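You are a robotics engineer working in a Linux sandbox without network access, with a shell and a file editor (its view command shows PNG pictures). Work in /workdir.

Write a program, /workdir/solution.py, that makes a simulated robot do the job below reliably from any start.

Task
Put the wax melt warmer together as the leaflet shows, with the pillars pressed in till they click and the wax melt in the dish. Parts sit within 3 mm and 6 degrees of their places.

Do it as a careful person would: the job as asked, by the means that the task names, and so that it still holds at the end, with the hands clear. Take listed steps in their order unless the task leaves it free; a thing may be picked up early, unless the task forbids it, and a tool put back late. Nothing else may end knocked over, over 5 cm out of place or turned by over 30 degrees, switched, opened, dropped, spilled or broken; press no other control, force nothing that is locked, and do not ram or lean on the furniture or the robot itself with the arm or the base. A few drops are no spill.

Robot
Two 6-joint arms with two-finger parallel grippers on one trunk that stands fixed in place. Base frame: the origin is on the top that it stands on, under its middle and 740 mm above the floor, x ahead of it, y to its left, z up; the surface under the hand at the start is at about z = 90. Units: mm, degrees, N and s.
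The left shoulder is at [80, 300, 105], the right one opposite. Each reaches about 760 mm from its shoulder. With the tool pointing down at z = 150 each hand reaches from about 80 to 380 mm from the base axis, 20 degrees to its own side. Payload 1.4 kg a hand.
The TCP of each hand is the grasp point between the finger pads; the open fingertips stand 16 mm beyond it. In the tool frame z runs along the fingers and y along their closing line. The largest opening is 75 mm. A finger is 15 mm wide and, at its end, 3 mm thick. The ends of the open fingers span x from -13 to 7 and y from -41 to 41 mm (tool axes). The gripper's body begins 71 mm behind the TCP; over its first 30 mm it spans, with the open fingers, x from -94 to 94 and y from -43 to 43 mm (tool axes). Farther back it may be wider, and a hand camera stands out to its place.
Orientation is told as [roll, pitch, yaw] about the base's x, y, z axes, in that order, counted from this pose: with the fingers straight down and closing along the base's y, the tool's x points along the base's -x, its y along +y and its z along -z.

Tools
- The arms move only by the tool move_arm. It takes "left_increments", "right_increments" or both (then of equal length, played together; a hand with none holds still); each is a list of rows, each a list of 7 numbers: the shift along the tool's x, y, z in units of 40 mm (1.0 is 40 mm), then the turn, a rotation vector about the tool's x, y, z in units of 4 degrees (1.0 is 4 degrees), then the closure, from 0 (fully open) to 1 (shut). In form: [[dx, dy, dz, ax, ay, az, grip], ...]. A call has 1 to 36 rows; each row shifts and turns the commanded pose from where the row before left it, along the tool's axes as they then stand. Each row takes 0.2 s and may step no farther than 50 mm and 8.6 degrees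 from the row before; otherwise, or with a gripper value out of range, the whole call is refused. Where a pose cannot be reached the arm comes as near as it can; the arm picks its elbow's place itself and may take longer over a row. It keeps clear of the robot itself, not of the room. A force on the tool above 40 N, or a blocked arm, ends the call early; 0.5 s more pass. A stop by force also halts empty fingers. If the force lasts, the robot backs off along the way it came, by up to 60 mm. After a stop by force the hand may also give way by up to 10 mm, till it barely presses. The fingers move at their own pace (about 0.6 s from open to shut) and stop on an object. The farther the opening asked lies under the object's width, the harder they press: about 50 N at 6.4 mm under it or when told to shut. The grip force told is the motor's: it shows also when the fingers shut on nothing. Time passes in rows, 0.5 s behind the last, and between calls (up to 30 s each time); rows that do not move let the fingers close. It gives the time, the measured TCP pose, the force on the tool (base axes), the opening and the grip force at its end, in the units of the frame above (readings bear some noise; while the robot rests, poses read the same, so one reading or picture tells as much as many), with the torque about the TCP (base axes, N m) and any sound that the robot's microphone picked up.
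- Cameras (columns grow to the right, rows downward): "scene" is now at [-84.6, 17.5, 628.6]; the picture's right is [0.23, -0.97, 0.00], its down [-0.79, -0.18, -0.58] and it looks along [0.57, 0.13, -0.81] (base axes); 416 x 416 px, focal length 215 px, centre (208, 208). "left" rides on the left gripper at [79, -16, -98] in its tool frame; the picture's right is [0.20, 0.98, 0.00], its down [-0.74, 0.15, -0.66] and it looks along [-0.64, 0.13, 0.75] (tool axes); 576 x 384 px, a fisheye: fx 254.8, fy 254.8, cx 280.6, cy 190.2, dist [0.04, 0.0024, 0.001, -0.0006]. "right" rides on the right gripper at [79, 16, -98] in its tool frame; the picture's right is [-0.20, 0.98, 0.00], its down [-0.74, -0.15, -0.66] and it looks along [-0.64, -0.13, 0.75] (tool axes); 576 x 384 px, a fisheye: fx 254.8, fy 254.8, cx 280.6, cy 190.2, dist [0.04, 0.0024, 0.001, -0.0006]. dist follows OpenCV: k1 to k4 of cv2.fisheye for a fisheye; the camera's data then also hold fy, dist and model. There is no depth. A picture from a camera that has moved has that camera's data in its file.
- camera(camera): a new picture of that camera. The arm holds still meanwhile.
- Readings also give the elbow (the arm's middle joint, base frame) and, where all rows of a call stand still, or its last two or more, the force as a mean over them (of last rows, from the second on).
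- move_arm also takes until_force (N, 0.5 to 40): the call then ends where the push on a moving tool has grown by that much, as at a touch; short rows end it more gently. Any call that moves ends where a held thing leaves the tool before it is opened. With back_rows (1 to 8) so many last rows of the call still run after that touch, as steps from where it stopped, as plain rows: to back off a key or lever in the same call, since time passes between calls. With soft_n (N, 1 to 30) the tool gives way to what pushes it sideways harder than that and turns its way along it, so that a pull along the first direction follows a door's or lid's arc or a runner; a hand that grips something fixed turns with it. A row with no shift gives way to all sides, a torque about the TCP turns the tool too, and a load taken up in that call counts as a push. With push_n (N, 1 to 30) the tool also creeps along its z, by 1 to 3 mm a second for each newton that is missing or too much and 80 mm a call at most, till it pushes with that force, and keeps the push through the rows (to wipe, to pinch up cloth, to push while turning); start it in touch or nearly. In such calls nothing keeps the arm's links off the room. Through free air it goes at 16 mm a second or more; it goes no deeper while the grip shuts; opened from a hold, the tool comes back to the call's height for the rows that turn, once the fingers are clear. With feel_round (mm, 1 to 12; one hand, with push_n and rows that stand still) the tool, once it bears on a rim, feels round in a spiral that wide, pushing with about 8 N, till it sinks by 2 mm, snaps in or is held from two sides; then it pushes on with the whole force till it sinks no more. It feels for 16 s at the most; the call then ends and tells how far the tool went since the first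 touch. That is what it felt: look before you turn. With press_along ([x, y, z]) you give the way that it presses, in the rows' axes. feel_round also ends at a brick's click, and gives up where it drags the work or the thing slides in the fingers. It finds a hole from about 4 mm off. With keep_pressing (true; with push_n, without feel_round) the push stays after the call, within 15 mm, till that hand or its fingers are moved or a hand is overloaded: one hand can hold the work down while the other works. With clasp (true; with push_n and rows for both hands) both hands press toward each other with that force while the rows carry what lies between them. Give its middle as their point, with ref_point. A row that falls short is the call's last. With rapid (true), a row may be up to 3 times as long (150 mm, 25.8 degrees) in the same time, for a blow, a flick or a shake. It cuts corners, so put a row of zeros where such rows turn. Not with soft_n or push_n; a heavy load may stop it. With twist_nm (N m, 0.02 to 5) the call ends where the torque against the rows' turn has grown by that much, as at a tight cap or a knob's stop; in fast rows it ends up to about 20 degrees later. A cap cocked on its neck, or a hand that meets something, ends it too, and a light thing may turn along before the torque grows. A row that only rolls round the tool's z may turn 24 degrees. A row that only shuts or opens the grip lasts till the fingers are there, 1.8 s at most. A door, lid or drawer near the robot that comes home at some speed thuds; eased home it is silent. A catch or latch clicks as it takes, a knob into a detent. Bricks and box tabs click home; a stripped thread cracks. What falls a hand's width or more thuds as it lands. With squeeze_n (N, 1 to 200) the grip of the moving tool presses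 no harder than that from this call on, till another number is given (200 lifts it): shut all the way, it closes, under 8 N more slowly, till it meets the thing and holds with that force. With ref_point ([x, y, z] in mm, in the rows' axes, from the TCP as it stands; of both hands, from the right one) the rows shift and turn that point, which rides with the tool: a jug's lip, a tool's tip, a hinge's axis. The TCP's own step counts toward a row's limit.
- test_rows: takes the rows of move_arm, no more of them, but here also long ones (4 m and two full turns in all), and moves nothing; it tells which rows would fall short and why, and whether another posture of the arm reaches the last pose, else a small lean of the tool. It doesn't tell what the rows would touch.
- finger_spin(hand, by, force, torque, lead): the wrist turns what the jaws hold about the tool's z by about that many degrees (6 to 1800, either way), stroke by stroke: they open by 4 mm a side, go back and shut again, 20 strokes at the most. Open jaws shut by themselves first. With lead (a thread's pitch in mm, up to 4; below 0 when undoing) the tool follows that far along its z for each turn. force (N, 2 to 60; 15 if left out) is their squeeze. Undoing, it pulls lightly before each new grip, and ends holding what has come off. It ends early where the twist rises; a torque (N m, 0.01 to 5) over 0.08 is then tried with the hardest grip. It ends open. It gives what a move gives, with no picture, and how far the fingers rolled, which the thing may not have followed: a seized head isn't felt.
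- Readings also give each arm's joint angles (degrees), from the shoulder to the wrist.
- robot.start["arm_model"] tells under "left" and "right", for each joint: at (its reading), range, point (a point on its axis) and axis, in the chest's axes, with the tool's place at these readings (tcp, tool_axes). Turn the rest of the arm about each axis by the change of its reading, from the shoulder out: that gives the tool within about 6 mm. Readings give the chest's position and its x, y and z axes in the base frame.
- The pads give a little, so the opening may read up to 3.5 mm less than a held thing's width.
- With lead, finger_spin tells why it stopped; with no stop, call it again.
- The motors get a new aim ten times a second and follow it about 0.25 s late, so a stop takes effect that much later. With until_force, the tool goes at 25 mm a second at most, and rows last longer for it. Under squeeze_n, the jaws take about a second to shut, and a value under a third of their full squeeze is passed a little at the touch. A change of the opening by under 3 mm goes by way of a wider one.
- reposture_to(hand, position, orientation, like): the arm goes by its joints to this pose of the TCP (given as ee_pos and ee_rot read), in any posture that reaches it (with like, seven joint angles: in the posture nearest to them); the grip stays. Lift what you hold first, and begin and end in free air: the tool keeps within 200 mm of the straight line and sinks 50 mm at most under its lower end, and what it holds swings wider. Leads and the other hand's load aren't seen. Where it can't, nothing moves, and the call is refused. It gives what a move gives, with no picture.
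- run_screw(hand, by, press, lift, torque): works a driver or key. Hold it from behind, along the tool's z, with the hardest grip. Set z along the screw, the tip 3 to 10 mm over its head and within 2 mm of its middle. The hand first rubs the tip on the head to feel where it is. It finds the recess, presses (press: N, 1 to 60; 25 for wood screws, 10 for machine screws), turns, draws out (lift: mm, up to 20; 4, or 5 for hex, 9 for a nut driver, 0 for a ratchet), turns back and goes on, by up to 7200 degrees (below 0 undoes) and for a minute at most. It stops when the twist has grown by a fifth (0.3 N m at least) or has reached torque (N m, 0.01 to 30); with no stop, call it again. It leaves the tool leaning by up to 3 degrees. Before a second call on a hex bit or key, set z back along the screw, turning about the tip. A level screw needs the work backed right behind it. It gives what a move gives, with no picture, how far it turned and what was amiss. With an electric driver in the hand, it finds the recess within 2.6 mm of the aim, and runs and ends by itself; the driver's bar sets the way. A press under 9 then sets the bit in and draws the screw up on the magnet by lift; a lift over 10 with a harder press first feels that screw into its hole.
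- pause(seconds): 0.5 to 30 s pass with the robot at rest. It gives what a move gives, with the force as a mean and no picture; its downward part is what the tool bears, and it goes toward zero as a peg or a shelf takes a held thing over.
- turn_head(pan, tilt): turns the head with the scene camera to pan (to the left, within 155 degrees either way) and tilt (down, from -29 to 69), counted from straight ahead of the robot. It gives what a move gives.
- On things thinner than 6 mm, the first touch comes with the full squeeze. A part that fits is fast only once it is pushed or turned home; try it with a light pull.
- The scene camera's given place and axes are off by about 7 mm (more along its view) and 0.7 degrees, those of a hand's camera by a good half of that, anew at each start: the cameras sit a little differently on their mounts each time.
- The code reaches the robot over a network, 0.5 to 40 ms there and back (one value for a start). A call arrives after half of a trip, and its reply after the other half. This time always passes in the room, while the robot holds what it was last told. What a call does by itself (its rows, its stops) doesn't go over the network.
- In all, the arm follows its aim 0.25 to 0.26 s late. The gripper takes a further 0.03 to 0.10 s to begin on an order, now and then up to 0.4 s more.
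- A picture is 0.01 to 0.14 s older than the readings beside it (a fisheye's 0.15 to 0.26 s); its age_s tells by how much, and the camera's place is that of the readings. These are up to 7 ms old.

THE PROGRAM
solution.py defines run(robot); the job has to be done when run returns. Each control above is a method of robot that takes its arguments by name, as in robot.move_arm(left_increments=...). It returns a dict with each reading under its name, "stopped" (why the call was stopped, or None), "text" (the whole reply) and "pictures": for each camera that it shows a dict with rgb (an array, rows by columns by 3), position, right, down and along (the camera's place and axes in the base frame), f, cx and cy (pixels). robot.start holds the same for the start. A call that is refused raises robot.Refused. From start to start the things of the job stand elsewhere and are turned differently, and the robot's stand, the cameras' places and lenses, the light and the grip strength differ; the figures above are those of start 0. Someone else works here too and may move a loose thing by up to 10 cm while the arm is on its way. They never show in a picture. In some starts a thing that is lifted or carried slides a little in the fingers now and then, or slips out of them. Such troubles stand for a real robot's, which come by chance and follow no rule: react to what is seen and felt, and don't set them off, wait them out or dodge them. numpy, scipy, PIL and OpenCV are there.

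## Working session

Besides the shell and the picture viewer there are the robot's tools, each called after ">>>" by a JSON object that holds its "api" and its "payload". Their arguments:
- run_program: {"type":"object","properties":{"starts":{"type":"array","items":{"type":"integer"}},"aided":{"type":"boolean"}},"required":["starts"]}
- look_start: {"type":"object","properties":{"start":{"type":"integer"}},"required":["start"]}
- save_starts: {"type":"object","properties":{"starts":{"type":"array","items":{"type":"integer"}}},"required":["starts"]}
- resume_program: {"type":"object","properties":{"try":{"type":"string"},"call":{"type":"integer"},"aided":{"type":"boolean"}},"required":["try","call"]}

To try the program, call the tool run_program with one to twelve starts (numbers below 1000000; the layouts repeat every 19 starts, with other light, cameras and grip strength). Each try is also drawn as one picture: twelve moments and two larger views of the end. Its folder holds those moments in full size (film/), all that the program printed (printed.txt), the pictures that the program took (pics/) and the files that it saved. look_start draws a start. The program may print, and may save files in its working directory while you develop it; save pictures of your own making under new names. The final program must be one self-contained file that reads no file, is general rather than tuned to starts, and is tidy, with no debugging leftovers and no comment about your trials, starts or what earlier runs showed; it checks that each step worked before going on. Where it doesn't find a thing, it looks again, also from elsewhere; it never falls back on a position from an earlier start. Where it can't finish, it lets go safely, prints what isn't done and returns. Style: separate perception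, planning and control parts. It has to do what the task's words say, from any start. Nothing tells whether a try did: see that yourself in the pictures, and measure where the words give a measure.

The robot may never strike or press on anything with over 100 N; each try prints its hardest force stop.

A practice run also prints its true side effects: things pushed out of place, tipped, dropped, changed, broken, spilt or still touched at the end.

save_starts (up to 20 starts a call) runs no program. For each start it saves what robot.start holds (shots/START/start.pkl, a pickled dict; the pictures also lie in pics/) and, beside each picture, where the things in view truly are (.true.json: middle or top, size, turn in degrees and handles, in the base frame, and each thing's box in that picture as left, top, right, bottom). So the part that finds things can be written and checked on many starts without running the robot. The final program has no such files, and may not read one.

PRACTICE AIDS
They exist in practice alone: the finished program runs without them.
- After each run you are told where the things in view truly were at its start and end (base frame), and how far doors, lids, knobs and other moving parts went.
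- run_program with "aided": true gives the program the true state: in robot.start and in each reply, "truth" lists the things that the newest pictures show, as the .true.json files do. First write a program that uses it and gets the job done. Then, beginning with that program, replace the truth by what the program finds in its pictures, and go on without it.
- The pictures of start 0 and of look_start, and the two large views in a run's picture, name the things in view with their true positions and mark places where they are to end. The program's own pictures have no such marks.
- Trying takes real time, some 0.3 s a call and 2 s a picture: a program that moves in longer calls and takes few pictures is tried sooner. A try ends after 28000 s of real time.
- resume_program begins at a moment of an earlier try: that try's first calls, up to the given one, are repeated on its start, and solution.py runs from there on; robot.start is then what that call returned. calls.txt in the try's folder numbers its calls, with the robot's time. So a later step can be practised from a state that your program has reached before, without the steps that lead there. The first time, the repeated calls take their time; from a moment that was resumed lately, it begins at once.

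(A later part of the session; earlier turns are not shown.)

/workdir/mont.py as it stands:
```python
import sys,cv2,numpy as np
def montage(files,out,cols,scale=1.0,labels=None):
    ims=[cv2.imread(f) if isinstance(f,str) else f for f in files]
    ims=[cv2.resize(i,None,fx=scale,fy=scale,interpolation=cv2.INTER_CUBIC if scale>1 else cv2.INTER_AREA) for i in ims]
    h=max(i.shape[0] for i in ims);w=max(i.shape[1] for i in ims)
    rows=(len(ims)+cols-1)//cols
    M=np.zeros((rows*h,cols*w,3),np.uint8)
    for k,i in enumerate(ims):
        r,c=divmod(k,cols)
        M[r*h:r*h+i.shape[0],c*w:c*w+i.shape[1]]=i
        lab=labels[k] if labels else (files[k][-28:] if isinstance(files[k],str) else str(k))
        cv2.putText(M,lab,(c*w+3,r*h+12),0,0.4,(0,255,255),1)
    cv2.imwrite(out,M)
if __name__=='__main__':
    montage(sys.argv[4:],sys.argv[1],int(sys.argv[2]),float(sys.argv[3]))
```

View /workdir/v/a.png

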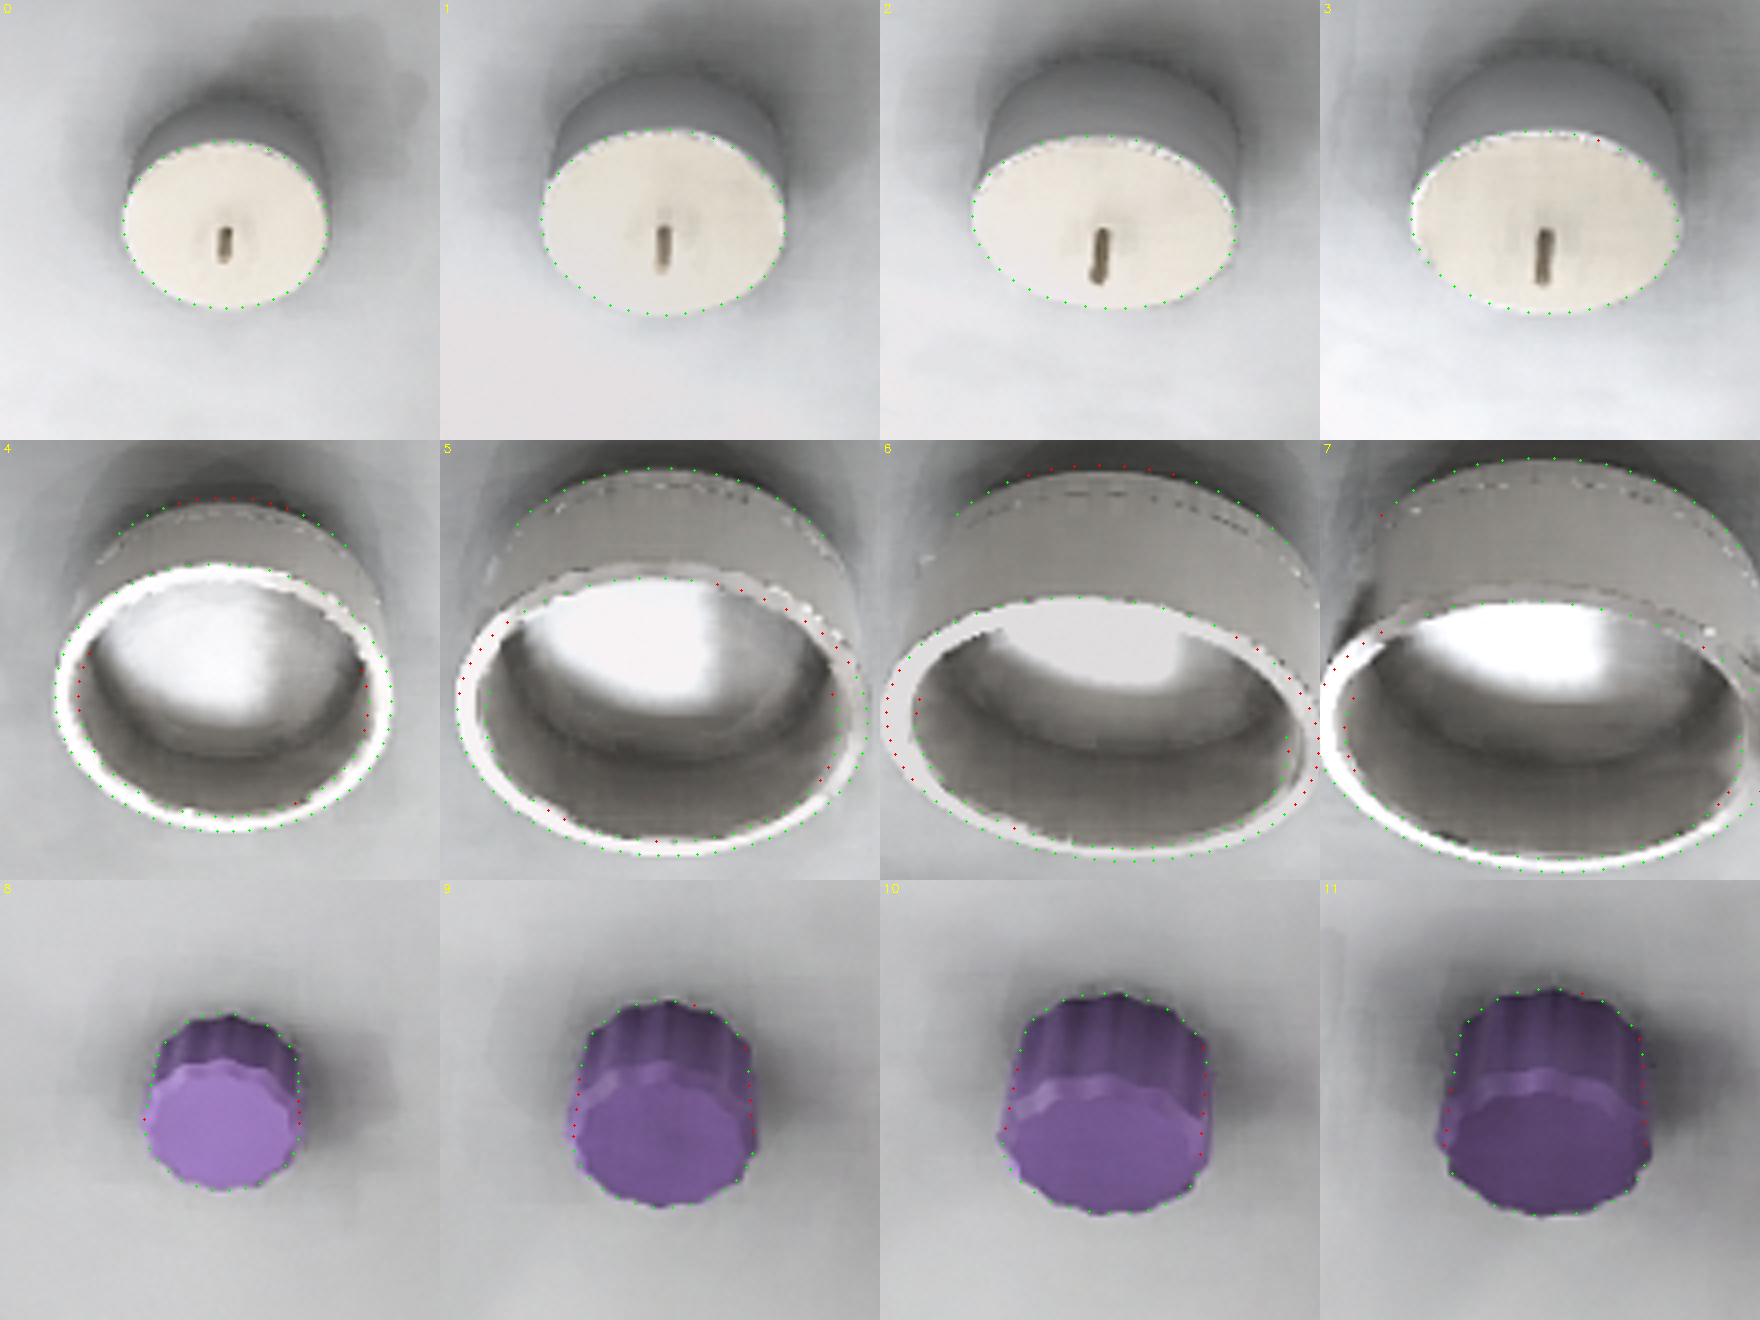

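View /workdir/v/b.png

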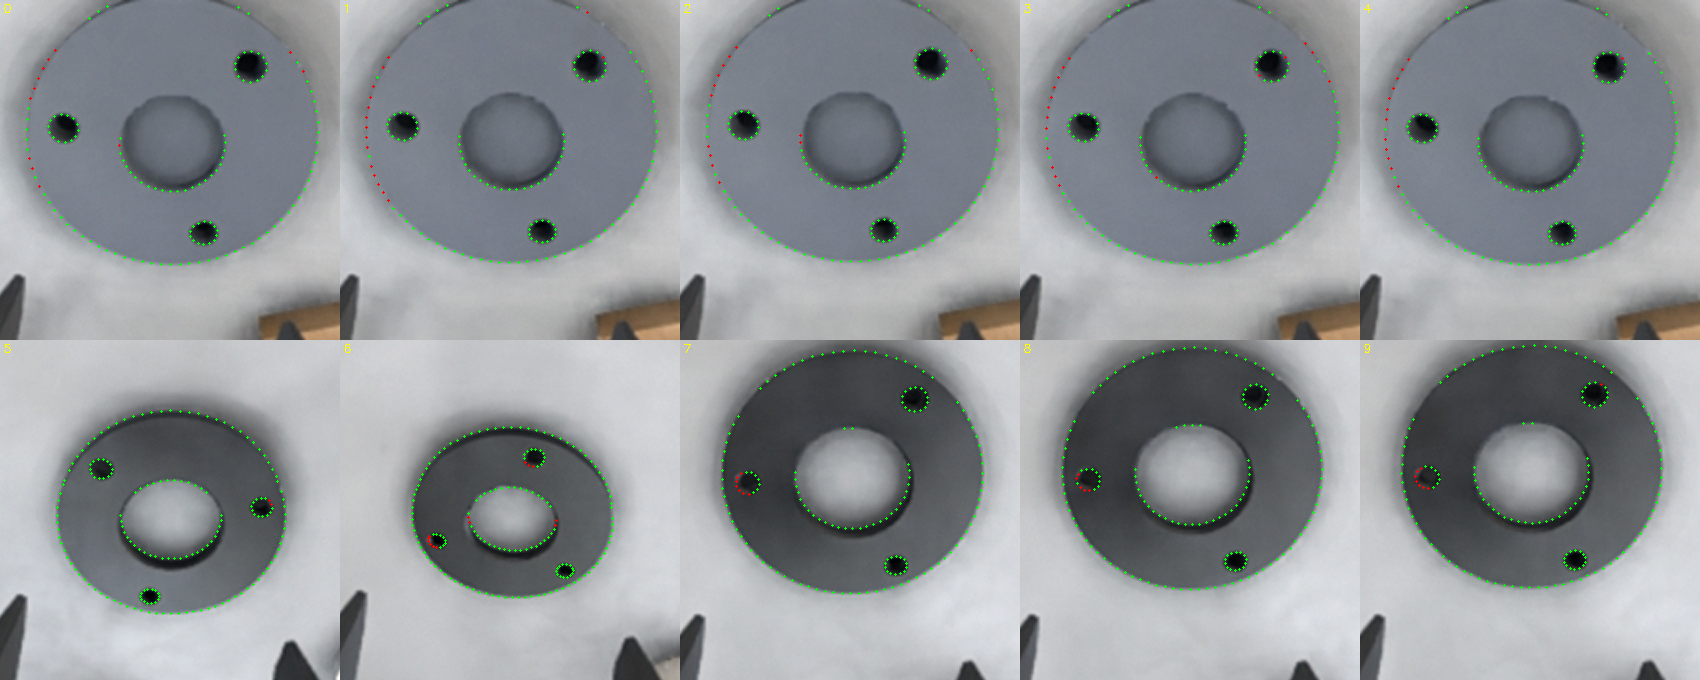

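```bash
cd /workdir && ls -la . src dev runs && cat src/a_geometry.py
```

```text
.:
total 88
drwxr-xr-x  9 agent agent 4096 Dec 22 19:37 .
drwxr-xr-x 22 root  root  4096 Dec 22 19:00 ..
drwxr-xr-x  2 agent agent 4096 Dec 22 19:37 dev
-rw-r--r--  1 agent agent 1439 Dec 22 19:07 lay.py
-rw-r--r--  1 agent agent  279 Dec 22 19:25 lp.py
-rw-r--r--  1 agent agent  795 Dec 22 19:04 mont.py
drwxr-xr-x  2 agent agent 4096 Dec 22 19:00 pics
drwxr-xr-x  9 agent agent 4096 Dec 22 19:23 runs
drwxr-xr-x 40 agent agent 4096 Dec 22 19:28 shots
-rw-r--r--  1 agent agent  845 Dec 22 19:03 show.py
-rw-r--r--  1 agent agent 6082 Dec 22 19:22 solution.py
drwxr-xr-x  2 agent agent 4096 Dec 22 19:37 src
drwxr-xr-x  3 agent agent 4096 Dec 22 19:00 start0
-rw-r--r--  1 agent agent 1130 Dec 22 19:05 t1.py
-rw-r--r--  1 agent agent  513 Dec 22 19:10 t2.py
-rw-r--r--  1 agent agent 1838 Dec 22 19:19 t3.py
-rw-r--r--  1 agent agent 1655 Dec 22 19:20 t4.py
-rw-r--r--  1 agent agent 1114 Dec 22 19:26 t5.py
-rw-r--r--  1 agent agent 2969 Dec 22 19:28 t6.py
-rw-r--r--  1 agent agent 1942 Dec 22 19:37 t7.py
drwxr-xr-x  2 agent agent 4096 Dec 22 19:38 v

dev:
total 40
drwxr-xr-x 2 agent agent 4096 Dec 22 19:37 .
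drwxr-xr-x 9 agent agent 4096 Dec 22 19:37 ..
-rw-r--r-- 1 agent agent 1145 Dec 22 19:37 core.py
-rw-r--r-- 1 agent agent 1036 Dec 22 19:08 e1.py
-rw-r--r-- 1 agent agent 1407 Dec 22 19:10 e2.py
-rw-r--r-- 1 agent agent 1816 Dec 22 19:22 e3.py
-rw-r--r-- 1 agent agent 2577 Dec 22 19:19 fit0.py
-rw-r--r-- 1 agent agent 4266 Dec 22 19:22 kin.py
-rw-r--r-- 1 agent agent 1934 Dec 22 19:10 vis.py

runs:
total 36
drwxr-xr-x 9 agent agent 4096 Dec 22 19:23 .
drwxr-xr-x 9 agent agent 4096 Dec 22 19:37 ..
drwxr-xr-x 4 agent agent 4096 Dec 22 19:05 002_start0
drwxr-xr-x 3 agent agent 4096 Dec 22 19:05 003_start11
drwxr-xr-x 4 agent agent 4096 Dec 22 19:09 004_start5
drwxr-xr-x 4 agent agent 4096 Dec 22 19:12 005_start2
drwxr-xr-x 4 agent agent 4096 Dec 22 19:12 005_start24
drwxr-xr-x 4 agent agent 4096 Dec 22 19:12 005_start5
drwxr-xr-x 4 agent agent 4096 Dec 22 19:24 006_start5

src:
total 32
drwxr-xr-x 2 agent agent  4096 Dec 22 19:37 .
drwxr-xr-x 9 agent agent  4096 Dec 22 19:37 ..
-rw-r--r-- 1 agent agent  7342 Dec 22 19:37 a_geometry.py
-rw-r--r-- 1 agent agent 11387 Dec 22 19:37 b_vision.py
-rw-r--r-- 1 agent agent  3174 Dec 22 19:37 c_shapes.py
"""Assembles the wax melt warmer: tealight, three pillars, ring, dish, wax melt.

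Lengths are in mm and angles in degrees; poses are 4x4 matrices. The table top is z = 0.
The file runs from geometry over perception and planning to control and the job itself.
"""
import itertools

import cv2
import numpy as np
from scipy.spatial.transform import Rotation


# ======================================================================================
# Geometry
# ======================================================================================

def pose(position=(0.0, 0.0, 0.0), rotation=None):
    matrix = np.eye(4)
    matrix[:3, 3] = position
    if rotation is not None:
        matrix[:3, :3] = rotation
    return matrix


def turn(axis, angle):
    """Rotation matrix about the x (0), y (1) or z (2) axis."""
    c, s = np.cos(np.radians(angle)), np.sin(np.radians(angle))
    i, j = (axis + 1) % 3, (axis + 2) % 3
    matrix = np.eye(3)
    matrix[i, i], matrix[i, j], matrix[j, i], matrix[j, j] = c, -s, s, c
    return matrix


def upright(x, y, z=0.0, yaw=0.0):
    return pose((x, y, z), turn(2, yaw))


def inverse(matrix):
    return pose(-matrix[:3, :3].T @ matrix[:3, 3], matrix[:3, :3].T)


def apply(matrix, points):
    return np.asarray(points, float) @ matrix[:3, :3].T + matrix[:3, 3]


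def step_pose(step):
    """Pose of a step given as a shift and a rotation vector."""
    return pose(step[:3], cv2.Rodrigues(np.radians(np.asarray(step[3:], float)))[0])


def step_between(start, end):
    """The shift and rotation vector, in the axes of start, that lead to end."""
    change = inverse(start) @ end
    return np.r_[change[:3, 3], Rotation.from_matrix(change[:3, :3]).as_rotvec(degrees=True)]


def shifted(matrix, shift):
    return pose(matrix[:3, 3] + shift, matrix[:3, :3])


def raised(matrix, height):
    return shifted(matrix, (0.0, 0.0, height))


def unit(vectors):
    vectors = np.asarray(vectors, float)
    return vectors / (np.linalg.norm(vectors, axis=-1, keepdims=True) + 1e-12)


def bearing(vector):
    return float(np.degrees(np.arctan2(vector[1], vector[0])))


def direction(angle):
    angle = np.radians(angle)
    return np.stack([np.cos(angle), np.sin(angle), np.zeros_like(angle)], -1)


def wrap(angle, period=360.0):
    return (angle + period / 2) % period - period / 2


def tilt_of(matrix):
    return float(np.degrees(np.arccos(np.clip(matrix[2, 2], -1, 1))))


class Solid:
    """A convex body, bounded by planes: a point is inside where normal . point <= offset."""

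    def __init__(self, normals, offsets):
        length = np.linalg.norm(np.asarray(normals, float), axis=1)
        self.normals = np.asarray(normals, float) / length[:, None]
        self.offsets = np.asarray(offsets, float) / length

    @classmethod
    def box(cls, low, high):
        return cls(np.r_[np.eye(3), -np.eye(3)], np.r_[high, np.negative(low)])

    @classmethod
    def cylinder(cls, radius, bottom, top):
        sides = 20 if radius > 20 else 10
        normals = np.r_[direction(np.arange(sides) * 360.0 / sides), [[0, 0, 1], [0, 0, -1]]]
        return cls(normals, np.r_[np.full(sides, radius), top, -bottom])

    def placed(self, where):
        normals = self.normals @ where[:3, :3].T
        return Solid(normals, self.offsets + normals @ where[:3, 3])

    def distance(self, points):
        """A lower bound of the points' distance from the body, negative inside it."""
        return (points @ self.normals.T - self.offsets).max(-1)

    def hides(self, eye, points, margin):
        """Tells for each point whether its line of sight passes through the grown body."""
        room = self.offsets + margin - self.normals @ eye
        rate = (points - eye) @ self.normals.T
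        crossing = room / np.where(np.abs(rate) < 1e-9, 1e-9, rate)
        enters = np.where(rate <= -1e-9, crossing, 0.0).max(-1)
        leaves = np.where(rate > -1e-9, crossing, 1.0).min(-1)
        return np.maximum(enters, 0.0) < np.minimum(leaves, 1.0)


# ======================================================================================
# The arms: kinematics and the shape of a hand
# ======================================================================================

SIDES = {"left": 1.0, "right": -1.0}
POINTING_DOWN = np.diag([-1.0, 1.0, -1.0])
UPPER_ARM, FOREARM, WRIST_LINK = 264.0, (245.0, 60.0), 74.0
WRIST_TO_TCP = np.array([44.0, 0.0, 166.3])
JOINT_LOW = np.array([-140.0, -82.0, 26.0, -84.0, 10.0, -112.0])
JOINT_HIGH = np.array([165.0, 112.0, 170.0, 85.0, 170.0, 112.0])
FULL_OPENING = 75.0


def shoulder(side):
    """Where the arm's first, upright axis passes the height of its second one."""
    return np.array([60.0, 300.0 * SIDES[side], 105.0])


def arm_chain(side, joints):
    """The tool's pose, and a point and the direction of each joint's axis."""
    sign = SIDES[side]
    links = ((2, -sign, 0, (20, 0, 0)), (1, 1, 0, (0, 0, UPPER_ARM)),
             (1, 1, 90, (FOREARM[0], 0, FOREARM[1])), (1, 1, 90, (0, 0, -WRIST_LINK)),
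             (0, sign, 90, (0, 0, 0)), (2, sign, 0, (0, 0, 0)))
    point, rotation, points, axes = shoulder(side), np.eye(3), [], []
    for angle, (axis, sense, zero, link) in zip(joints, links):
        points.append(point)
        axes.append(sense * rotation[:, axis])
        rotation = rotation @ turn(axis, sense * (angle - zero))
        point = point + rotation @ link
    rotation = rotation @ POINTING_DOWN
    return pose(point + rotation @ WRIST_TO_TCP, rotation), np.array(points), np.array(axes)


def forward(side, joints):
    return arm_chain(side, joints)[0]


def joints_for(side, tool):
    """The elbow-up joint angles for a tool pose; a pose too far away gives a straight elbow."""
    sign = SIDES[side]
    wrist = tool[:3, 3] - tool[:3, :3] @ WRIST_TO_TCP - shoulder(side)
    azimuth = bearing(wrist)
    local = turn(2, -azimuth) @ tool[:3, :3] @ POINTING_DOWN
    lean = np.arctan2(local[0, 2], local[2, 2])
    swing = np.degrees(np.arcsin(np.clip(-local[1, 2], -1, 1)))
    roll = np.degrees(np.arctan2(local[1, 0], local[1, 1]))
    out = np.hypot(wrist[0], wrist[1]) - 20.0 + WRIST_LINK * np.sin(lean)
    up = wrist[2] + WRIST_LINK * np.cos(lean)
    fore = np.hypot(*FOREARM)
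    bend = np.arccos(np.clip((out ** 2 + up ** 2 - UPPER_ARM ** 2 - fore ** 2)
                             / (2 * UPPER_ARM * fore), -1, 1))
    rise = np.arctan2(up, out) + np.arctan2(fore * np.sin(bend), UPPER_ARM + fore * np.cos(bend))
    second = 90.0 - np.degrees(rise)
    third = np.degrees(bend + np.arctan2(FOREARM[1], FOREARM[0]))
    fourth = np.degrees(lean) + 180.0 - second - third
    return np.array([-sign * azimuth, second, third, fourth, 90.0 + sign * swing, sign * roll])


def hand_rotation(heading, pitch):
    """Fingers down, closing on a level line, and tipped by pitch toward heading."""
    return turn(2, heading) @ turn(1, -pitch) @ POINTING_DOWN


def hand_solids(opening):
    """The two fingers and the gripper's body, in the tool frame."""
    solids = [Solid.box((-94, -66, -260), (14, 66, -60))]
    for sign in (-1, 1):
        finger = Solid([(0, -sign, 0), (1, 0, 0.04), (0, 0, 1), (0, 0, -1), (-1, 0, 0.81), (0, sign, 0.3)],
                       [0.0, 8.0, 16.5, 70.0, 17.5, 7.2])
        solids.append(finger.placed(pose((0, sign * opening / 2, 0))))
    return solids
```

```bash
cd /workdir && cat src/b_vision.py src/c_shapes.py dev/core.py
```

```text
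# ======================================================================================
# Perception: pictures, the outlines of the parts, and fitting the one to the other
# ======================================================================================

TABLE_LEVEL = 190.0
# Colour weights: each gives a channel that is higher outside an edge than inside it.
DARK = np.full(3, 1 / 3)
BRASS = np.array([0.0, -0.75, 1.0])
CREAM = np.array([-1.3, -0.3, 1.2])
PURPLE = np.array([-0.35, 1.0, -0.5])
WOOD = np.array([-0.8, 0.0, 1.0])


class View:
    """One picture with its lens, balanced so that the table is a neutral grey."""

    def __init__(self, picture):
        self.focal = picture["f"]
        self.centre = np.array([picture["cx"], picture["cy"]], float)
        self.distortion = picture["dist"] if picture.get("model") == "fisheye" else None
        left, _, right = np.linalg.svd(np.c_[picture["right"], picture["down"], picture["along"]])
        self.told_pose = pose(picture["position"], left @ right)
        self.image = np.asarray(picture["rgb"], np.float32)
        self.lit = cv2.erode((cv2.blur(self.image.max(2), (5, 5)) > 9).astype(np.uint8), np.ones((5, 5)),
                             borderValue=0)
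        self.image = self.image * (TABLE_LEVEL / self._table_colour()).astype(np.float32)
        self._slopes = {}

    def _table_colour(self):
        grid = np.stack(np.meshgrid(np.arange(100, 600, 10), np.arange(-200, 450, 10), 0), -1)
        pixels = self.project(apply(inverse(self.told_pose), grid.reshape(-1, 3)))
        colours = self.colours(pixels[self.shows(pixels)][None])[0] if self.shows(pixels).sum() > 50 \
            else self.image[self.lit > 0]
        colours = colours[np.ptp(colours, axis=1) <= 0.25 * colours.max(1)]
        level = colours.mean(1)
        low, high = np.percentile(level, (45, 80))
        return colours[(level >= low) & (level <= high)].mean(0)

    def project(self, points):
        """Pixels of points given in the camera's frame."""
        across = np.hypot(points[..., 0], points[..., 1]) + 1e-9
        if self.distortion is None:
            radius = across / np.maximum(points[..., 2], 1e-3)
        else:
            angle = np.arctan2(across, points[..., 2])
            square, k = np.minimum(angle * angle, 2.5), self.distortion
            radius = angle * (1 + square * (k[0] + square * (k[1] + square * (k[2] + square * k[3]))))
        return self.centre + self.focal * points[..., :2] * (radius / across)[..., None]

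    def shows(self, pixels):
        return self._sample(self.lit, pixels.reshape(-1, pixels.shape[-2], 2),
                            cv2.INTER_NEAREST).reshape(pixels.shape[:-1]) > 0

    def colours(self, pixels):
        return self._sample(self.image, pixels, cv2.INTER_LINEAR)

    def slopes(self, pixels, blur):
        """The colour steps across the picture's columns and rows, at a given scale."""
        if blur not in self._slopes:
            soft = cv2.GaussianBlur(self.image, (0, 0), blur)
            gain = np.hypot(blur, 0.9) * 2.5 / 8
            self._slopes[blur] = [cv2.Sobel(soft, -1, dx, 1 - dx, scale=gain) for dx in (1, 0)]
        return [self._sample(image, pixels, cv2.INTER_LINEAR) for image in self._slopes[blur]]

    @staticmethod
    def _sample(image, pixels, how):
        return cv2.remap(image, np.clip(pixels, -9, 9999).astype(np.float32), None, how)


def edge_rows(points, tangents, outward, colour, keep=None):
    """Edge points as rows of: position, tangent, outward direction, colour weights."""
    rows = np.hstack([np.broadcast_to(part, np.shape(points)) for part in (points, tangents, outward, colour)])
    return rows if keep is None else rows[keep]


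def moved_edges(where, rows):
    rotation = where[:3, :3].T
    return np.c_[apply(where, rows[:, :3]), rows[:, 3:6] @ rotation, rows[:, 6:9] @ rotation, rows[:, 9:]]


def rim_edges(eye, radius, height, colour, facing=(-1.0, 1.0), centre=(0.0, 0.0, 0.0)):
    """Points of a level circle, where the wall under it faces the eye by a cosine in facing."""
    count = int(np.clip(radius * 2.0, 14, 84))
    outward = direction((np.arange(count) + 0.5) * 360.0 / count)
    points = outward * radius + centre + (0, 0, height)
    cosine = (unit(eye - points) * outward).sum(1)
    return edge_rows(points, np.cross((0, 0, 1), outward), outward, colour,
                     (cosine >= facing[0]) & (cosine < facing[1]))


def line_edges(start, end, outward, colour, spacing=3.5):
    start, end = np.asarray(start, float), np.asarray(end, float)
    count = max(int(np.linalg.norm(end - start) / spacing), 1)
    return edge_rows(start + np.outer((np.arange(count) + 0.5) / count, end - start),
                     unit(end - start), outward, colour)


def wall_edges(eye, radius, bottom, top, colour):
    """The two straight sides of an upright cylinder as the eye sees them."""
    spread = np.degrees(np.arccos(min(radius / (np.hypot(*eye[:2]) + 1e-9), 1.0)))
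    sides = direction(bearing(eye) + np.array([-spread, spread]))
    rows = np.vstack([line_edges(side * radius + (0, 0, bottom), side * radius + (0, 0, top), side, colour)
                      for side in sides])
    return rows if np.hypot(*eye[:2]) > radius + 0.3 * abs(eye[2] - top) else rows[:0]


def outline_edges(eye, radius, bottom, top, colour):
    """The whole silhouette of an upright cylinder."""
    far, near = (-1.0, -0.02), (0.02, 1.0)
    return np.vstack([rim_edges(eye, radius, top, colour, far if eye[2] > top else near),
                      rim_edges(eye, radius, bottom, colour, far if eye[2] < bottom else near),
                      wall_edges(eye, radius, bottom, top, colour)])


def finger_edges(eye, opening):
    """The silhouette of the fingers' ends, in the tool frame."""
    back = ((7.02, 2.13, 17.01), (7.49, 7.01, -12.75), (8.01, 19.83, -44.87))
    pad = ((4.81, 0.0, 15.56), (-5.54, 0.0, 14.29), (-25.58, 0.0, -10.4))
    rows = []
    for sign in (-1, 1):
        for corners, outward in ((back, sign), (pad, -sign)):
            if corners is pad and sign * eye[1] > opening / 2 - 6:
                continue
            corners = np.array(corners) * (1, sign, 1) + (0, sign * opening / 2, 0)
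            for start, end in zip(corners, corners[1:]):
                margin = 0.12 * (end - start)
                rows.append(line_edges(start + margin, end - margin, (0, outward, 0), DARK, 2.0))
    return np.vstack(rows)


def edge_normals(view, points, tangents, outward):
    """Pixels of edge points given in the camera's frame, and their outward normals there."""
    pixels = view.project(points)
    along = unit(view.project(points + 0.3 * tangents) - pixels)
    normals = np.stack([-along[..., 1], along[..., 0]], -1)
    side = np.sign(((view.project(points + 0.3 * outward) - pixels) * normals).sum(-1))
    return pixels, normals * side[..., None]


def edge_scores(view, rows, rotations, positions, blur):
    """How well the edges meet the picture, from -1 to 1, for many poses in the camera's frame."""
    scores = []
    for first in range(0, len(positions), 4000):
        chunk = slice(first, first + 4000)
        turned = [np.einsum("gij,nj->gni", rotations[chunk].astype(np.float32),
                            rows[:, k:k + 3].astype(np.float32), optimize=True) for k in (0, 3, 6)]
        pixels, normals = edge_normals(view, turned[0] + positions[chunk, None].astype(np.float32), *turned[1:])
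        across, down = [(slope * rows[:, 9:].astype(np.float32)).sum(-1) for slope in view.slopes(pixels, blur)]
        square = across * normals[..., 0] + down * normals[..., 1]
        size = np.hypot(across, down) + 1e-6
        agreement = (square / size) ** 3 * size / (size + 10.0)
        scores.append((agreement * view.shows(pixels)).mean(1))
    return np.concatenate(scores)


def find_edges(view, rows, reach):
    """Looks along each normal for the nearest clear edge: its pixel, the normal, and its contrast."""
    pixels, normals = edge_normals(view, rows[:, :3], rows[:, 3:6], rows[:, 6:9])
    along = np.c_[-normals[:, 1], normals[:, 0]]
    offsets = np.arange(-reach - 1.25, reach + 1.26, 0.5)
    line = pixels[:, None] + normals[:, None] * offsets[:, None]
    profile = sum((view.colours(line + k * along[:, None]) * rows[:, None, 9:]).sum(-1) for k in (-1, 0, 1)) / 3
    rise = (profile[:, 3:] + profile[:, 2:-1] - profile[:, 1:-2] - profile[:, :-3]) / 2
    middles = (offsets[3:] + offsets[:-3])[1:-1] / 2
    before, here, after = rise[:, :-2], rise[:, 1:-1], rise[:, 2:]
    peaks = np.where((here >= before) & (here >= after), here, 0.0)
    best = np.argmax(peaks * np.exp(-0.5 * (middles / reach) ** 2), 1)
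    pick = np.arange(len(rows)), best
    curve = np.minimum(before[pick] - 2 * here[pick] + after[pick], -1e-6)
    offset = middles[best] + 0.5 * np.clip(0.5 * (before[pick] - after[pick]) / curve, -1, 1)
    return pixels + normals * offset[:, None], normals, peaks[pick]


class Fit:
    """Fits the pose of a shape in the camera's frame to the edges in a view.

    edges_at gives the shape's visible edge rows for a pose. The fit starts at start and is held to
    expected by covariance, which is told as a step in the shape's own axes.
    """

    NOISE, HALO = 0.45, 0.2

    def __init__(self, view, edges_at, expected, covariance, start=None, reaches=(5, 4, 3, 2, 2)):
        self.pose = expected if start is None else start
        self.covariance, self.share, self.count, self.surprise = covariance, 0.0, 0, 0.0
        prior = np.zeros((7, 7))
        prior[:6, :6], prior[6, 6] = np.linalg.inv(covariance), self.HALO ** -2
        halo = 0.0
        for reach in reaches:
            rows = edges_at(self.pose)
            if len(rows) >= 8:
                rows = rows[view.shows(view.project(apply(self.pose, rows[:, :3])))]
            if len(rows) < 8:
                return
            found, normals, contrast = find_edges(view, moved_edges(self.pose, rows), reach)
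            trust = np.clip((contrast - 2.0) / 10.0, 0.0, 1.0)
            # Blur lets the bright side of an edge spread a little; the fit allows for that.
            spread = np.sign(rows[:, 9:].sum(1))

            def misfit(where):
                return ((view.project(apply(where, rows[:, :3])) - found) * normals).sum(1) + halo * spread

            for _ in range(3):
                error = misfit(self.pose)
                slope = np.c_[np.array([misfit(self.pose @ step_pose(0.01 * axis)) - error
                                        for axis in np.eye(6)]).T / 0.01, spread]
                weight = trust / (1 + (error / max(0.4, (reach - 1) / 3)) ** 2) / self.NOISE ** 2
                normal = slope.T @ (slope * weight[:, None]) + prior
                pull = prior @ np.r_[step_between(expected, self.pose), halo]
                step = -np.linalg.solve(normal, slope.T @ (weight * error) + pull)
                self.pose, halo = self.pose @ step_pose(step[:6]), halo + step[6]
        self.rows, self.error = rows, misfit(self.pose)
        self.matched = (np.abs(self.error) < 1.0) & (contrast > 3.0)
        self.count, self.share = int(self.matched.sum()), float(self.matched.mean())
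        self.covariance = np.linalg.inv(normal)[:6, :6]
        departure = step_between(expected, self.pose)
        self.surprise = float(np.sqrt(departure @ prior[:6, :6] @ departure))


# ======================================================================================
# Perception: the shapes of the parts. Each frame has its origin under the part's middle.
# ======================================================================================

HOLE_CIRCLE = 43.4
HOLES = direction(np.array([90.0, 210.0, 330.0])) * HOLE_CIRCLE
FAR_SIDE, NEAR_SIDE = (-1.0, -0.02), (0.25, 1.0)


class Shape:
    """What a kind of part looks like. Round shapes have no period of yaw."""

    name, radius, height, period = "", 0.0, 0.0, None

    def solid(self):
        return Solid.cylinder(self.radius, 0.0, self.height)

    def outline(self, eye):
        """The edges that do not depend on the yaw."""
        raise NotImplementedError

    def marks(self, eye):
        """The edges that tell the yaw."""
        return np.zeros((0, 12))

    def edges(self, eye):
        return np.vstack([self.outline(eye), self.marks(eye)])


class Base(Shape):
    name, radius, height, period = "slate base", 58.0, 22.0, 120.0

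    def outline(self, eye):
        return np.vstack([outline_edges(eye, self.radius, 0.0, self.height, DARK),
                          rim_edges(eye, self.radius, self.height, -DARK, NEAR_SIDE),
                          rim_edges(eye, 20.7, self.height, DARK, FAR_SIDE)])

    def marks(self, eye):
        return np.vstack([rim_edges(eye, 5.9, self.height, DARK, centre=hole) for hole in HOLES])


class Ring(Shape):
    name, radius, height, period = "dish ring", 54.0, 9.0, 120.0
    bore = 24.4

    def outline(self, eye):
        return np.vstack([outline_edges(eye, self.radius, 0.0, self.height, DARK),
                          rim_edges(eye, self.bore, 0.0, -DARK, FAR_SIDE),
                          rim_edges(eye, self.bore, self.height, -DARK, NEAR_SIDE)])

    def marks(self, eye):
        return np.vstack([rim_edges(eye, 4.9, self.height, DARK, centre=hole) for hole in HOLES])


class Tealight(Shape):
    name, radius, height = "tealight", 19.0, 16.0

    def outline(self, eye):
        return rim_edges(eye, 18.7, self.height, CREAM)


class Dish(Shape):
    name, radius, height = "melt dish", 29.0, 32.0
    bore, foot = 25.0, 8.0

    def outline(self, eye):
        return np.vstack([rim_edges(eye, self.bore, self.height, DARK, (-1.0, 0.15)),
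                          rim_edges(eye, self.radius, self.height, -DARK),
                          rim_edges(eye, self.radius, self.foot, -DARK, NEAR_SIDE)])


class Melt(Shape):
    name, radius, height = "wax melt", 14.0, 19.0

    def outline(self, eye):
        return outline_edges(eye, self.radius, 0.0, self.height, PURPLE)


class Pillar(Shape):
    name, radius, height = "brass pillar", 7.5, 98.0
    spigot, shoulder = 11.0, 89.0
    spigot_radius = 4.8

    def outline(self, eye):
        return np.vstack([wall_edges(eye, self.radius, self.spigot + 2, self.shoulder - 1, BRASS),
                          rim_edges(eye, self.radius, self.shoulder, BRASS, FAR_SIDE),
                          rim_edges(eye, self.spigot_radius, 0.0, BRASS, (0.1, 1.0))])


BASE, RING, TEALIGHT, DISH, MELT, PILLAR = Base(), Ring(), Tealight(), Dish(), Melt(), Pillar()
import glob,pickle,os,sys
import numpy as np
np.set_printoptions(precision=2,suppress=True,linewidth=200)
_src='\n'.join(open(f).read() for f in sorted(glob.glob('/workdir/src/*.py')))
open('/tmp/_core_src.py','w').write(_src)
exec(compile(_src,'/tmp/_core_src.py','exec'))
sys.path.insert(0,'/workdir')
from mont import montage
def told(r,side): return pose(r[side+'_ee_pos'],Rotation.from_euler('xyz',r[side+'_ee_rot'],degrees=True).as_matrix()@POINTING_DOWN)
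def draw(view,fits,box=None,k=3):
    im=cv2.resize(np.clip(view.image,0,255).astype(np.uint8)[...,::-1],None,fx=k,fy=k,interpolation=cv2.INTER_CUBIC)
    allp=[]
    for f in fits:
        if not hasattr(f,'rows'): continue
        px=view.project(apply(f.pose,f.rows[:,:3]));allp.append(px)
        for p,m in zip(px,f.matched): cv2.circle(im,tuple(((p+.5)*k-.5).round().astype(int)),1,(0,255,0) if m else (0,0,255),-1)
    if box:
        c=(np.vstack(allp).min(0)+np.vstack(allp).max(0))/2 if allp else np.array([288,130])
        x0,y0=np.clip(c-box/2,0,[view.image.shape[1]-box,view.image.shape[0]-box]).astype(int)
        im=im[y0*k:(y0+box)*k,x0*k:(x0+box)*k]
    return im
```

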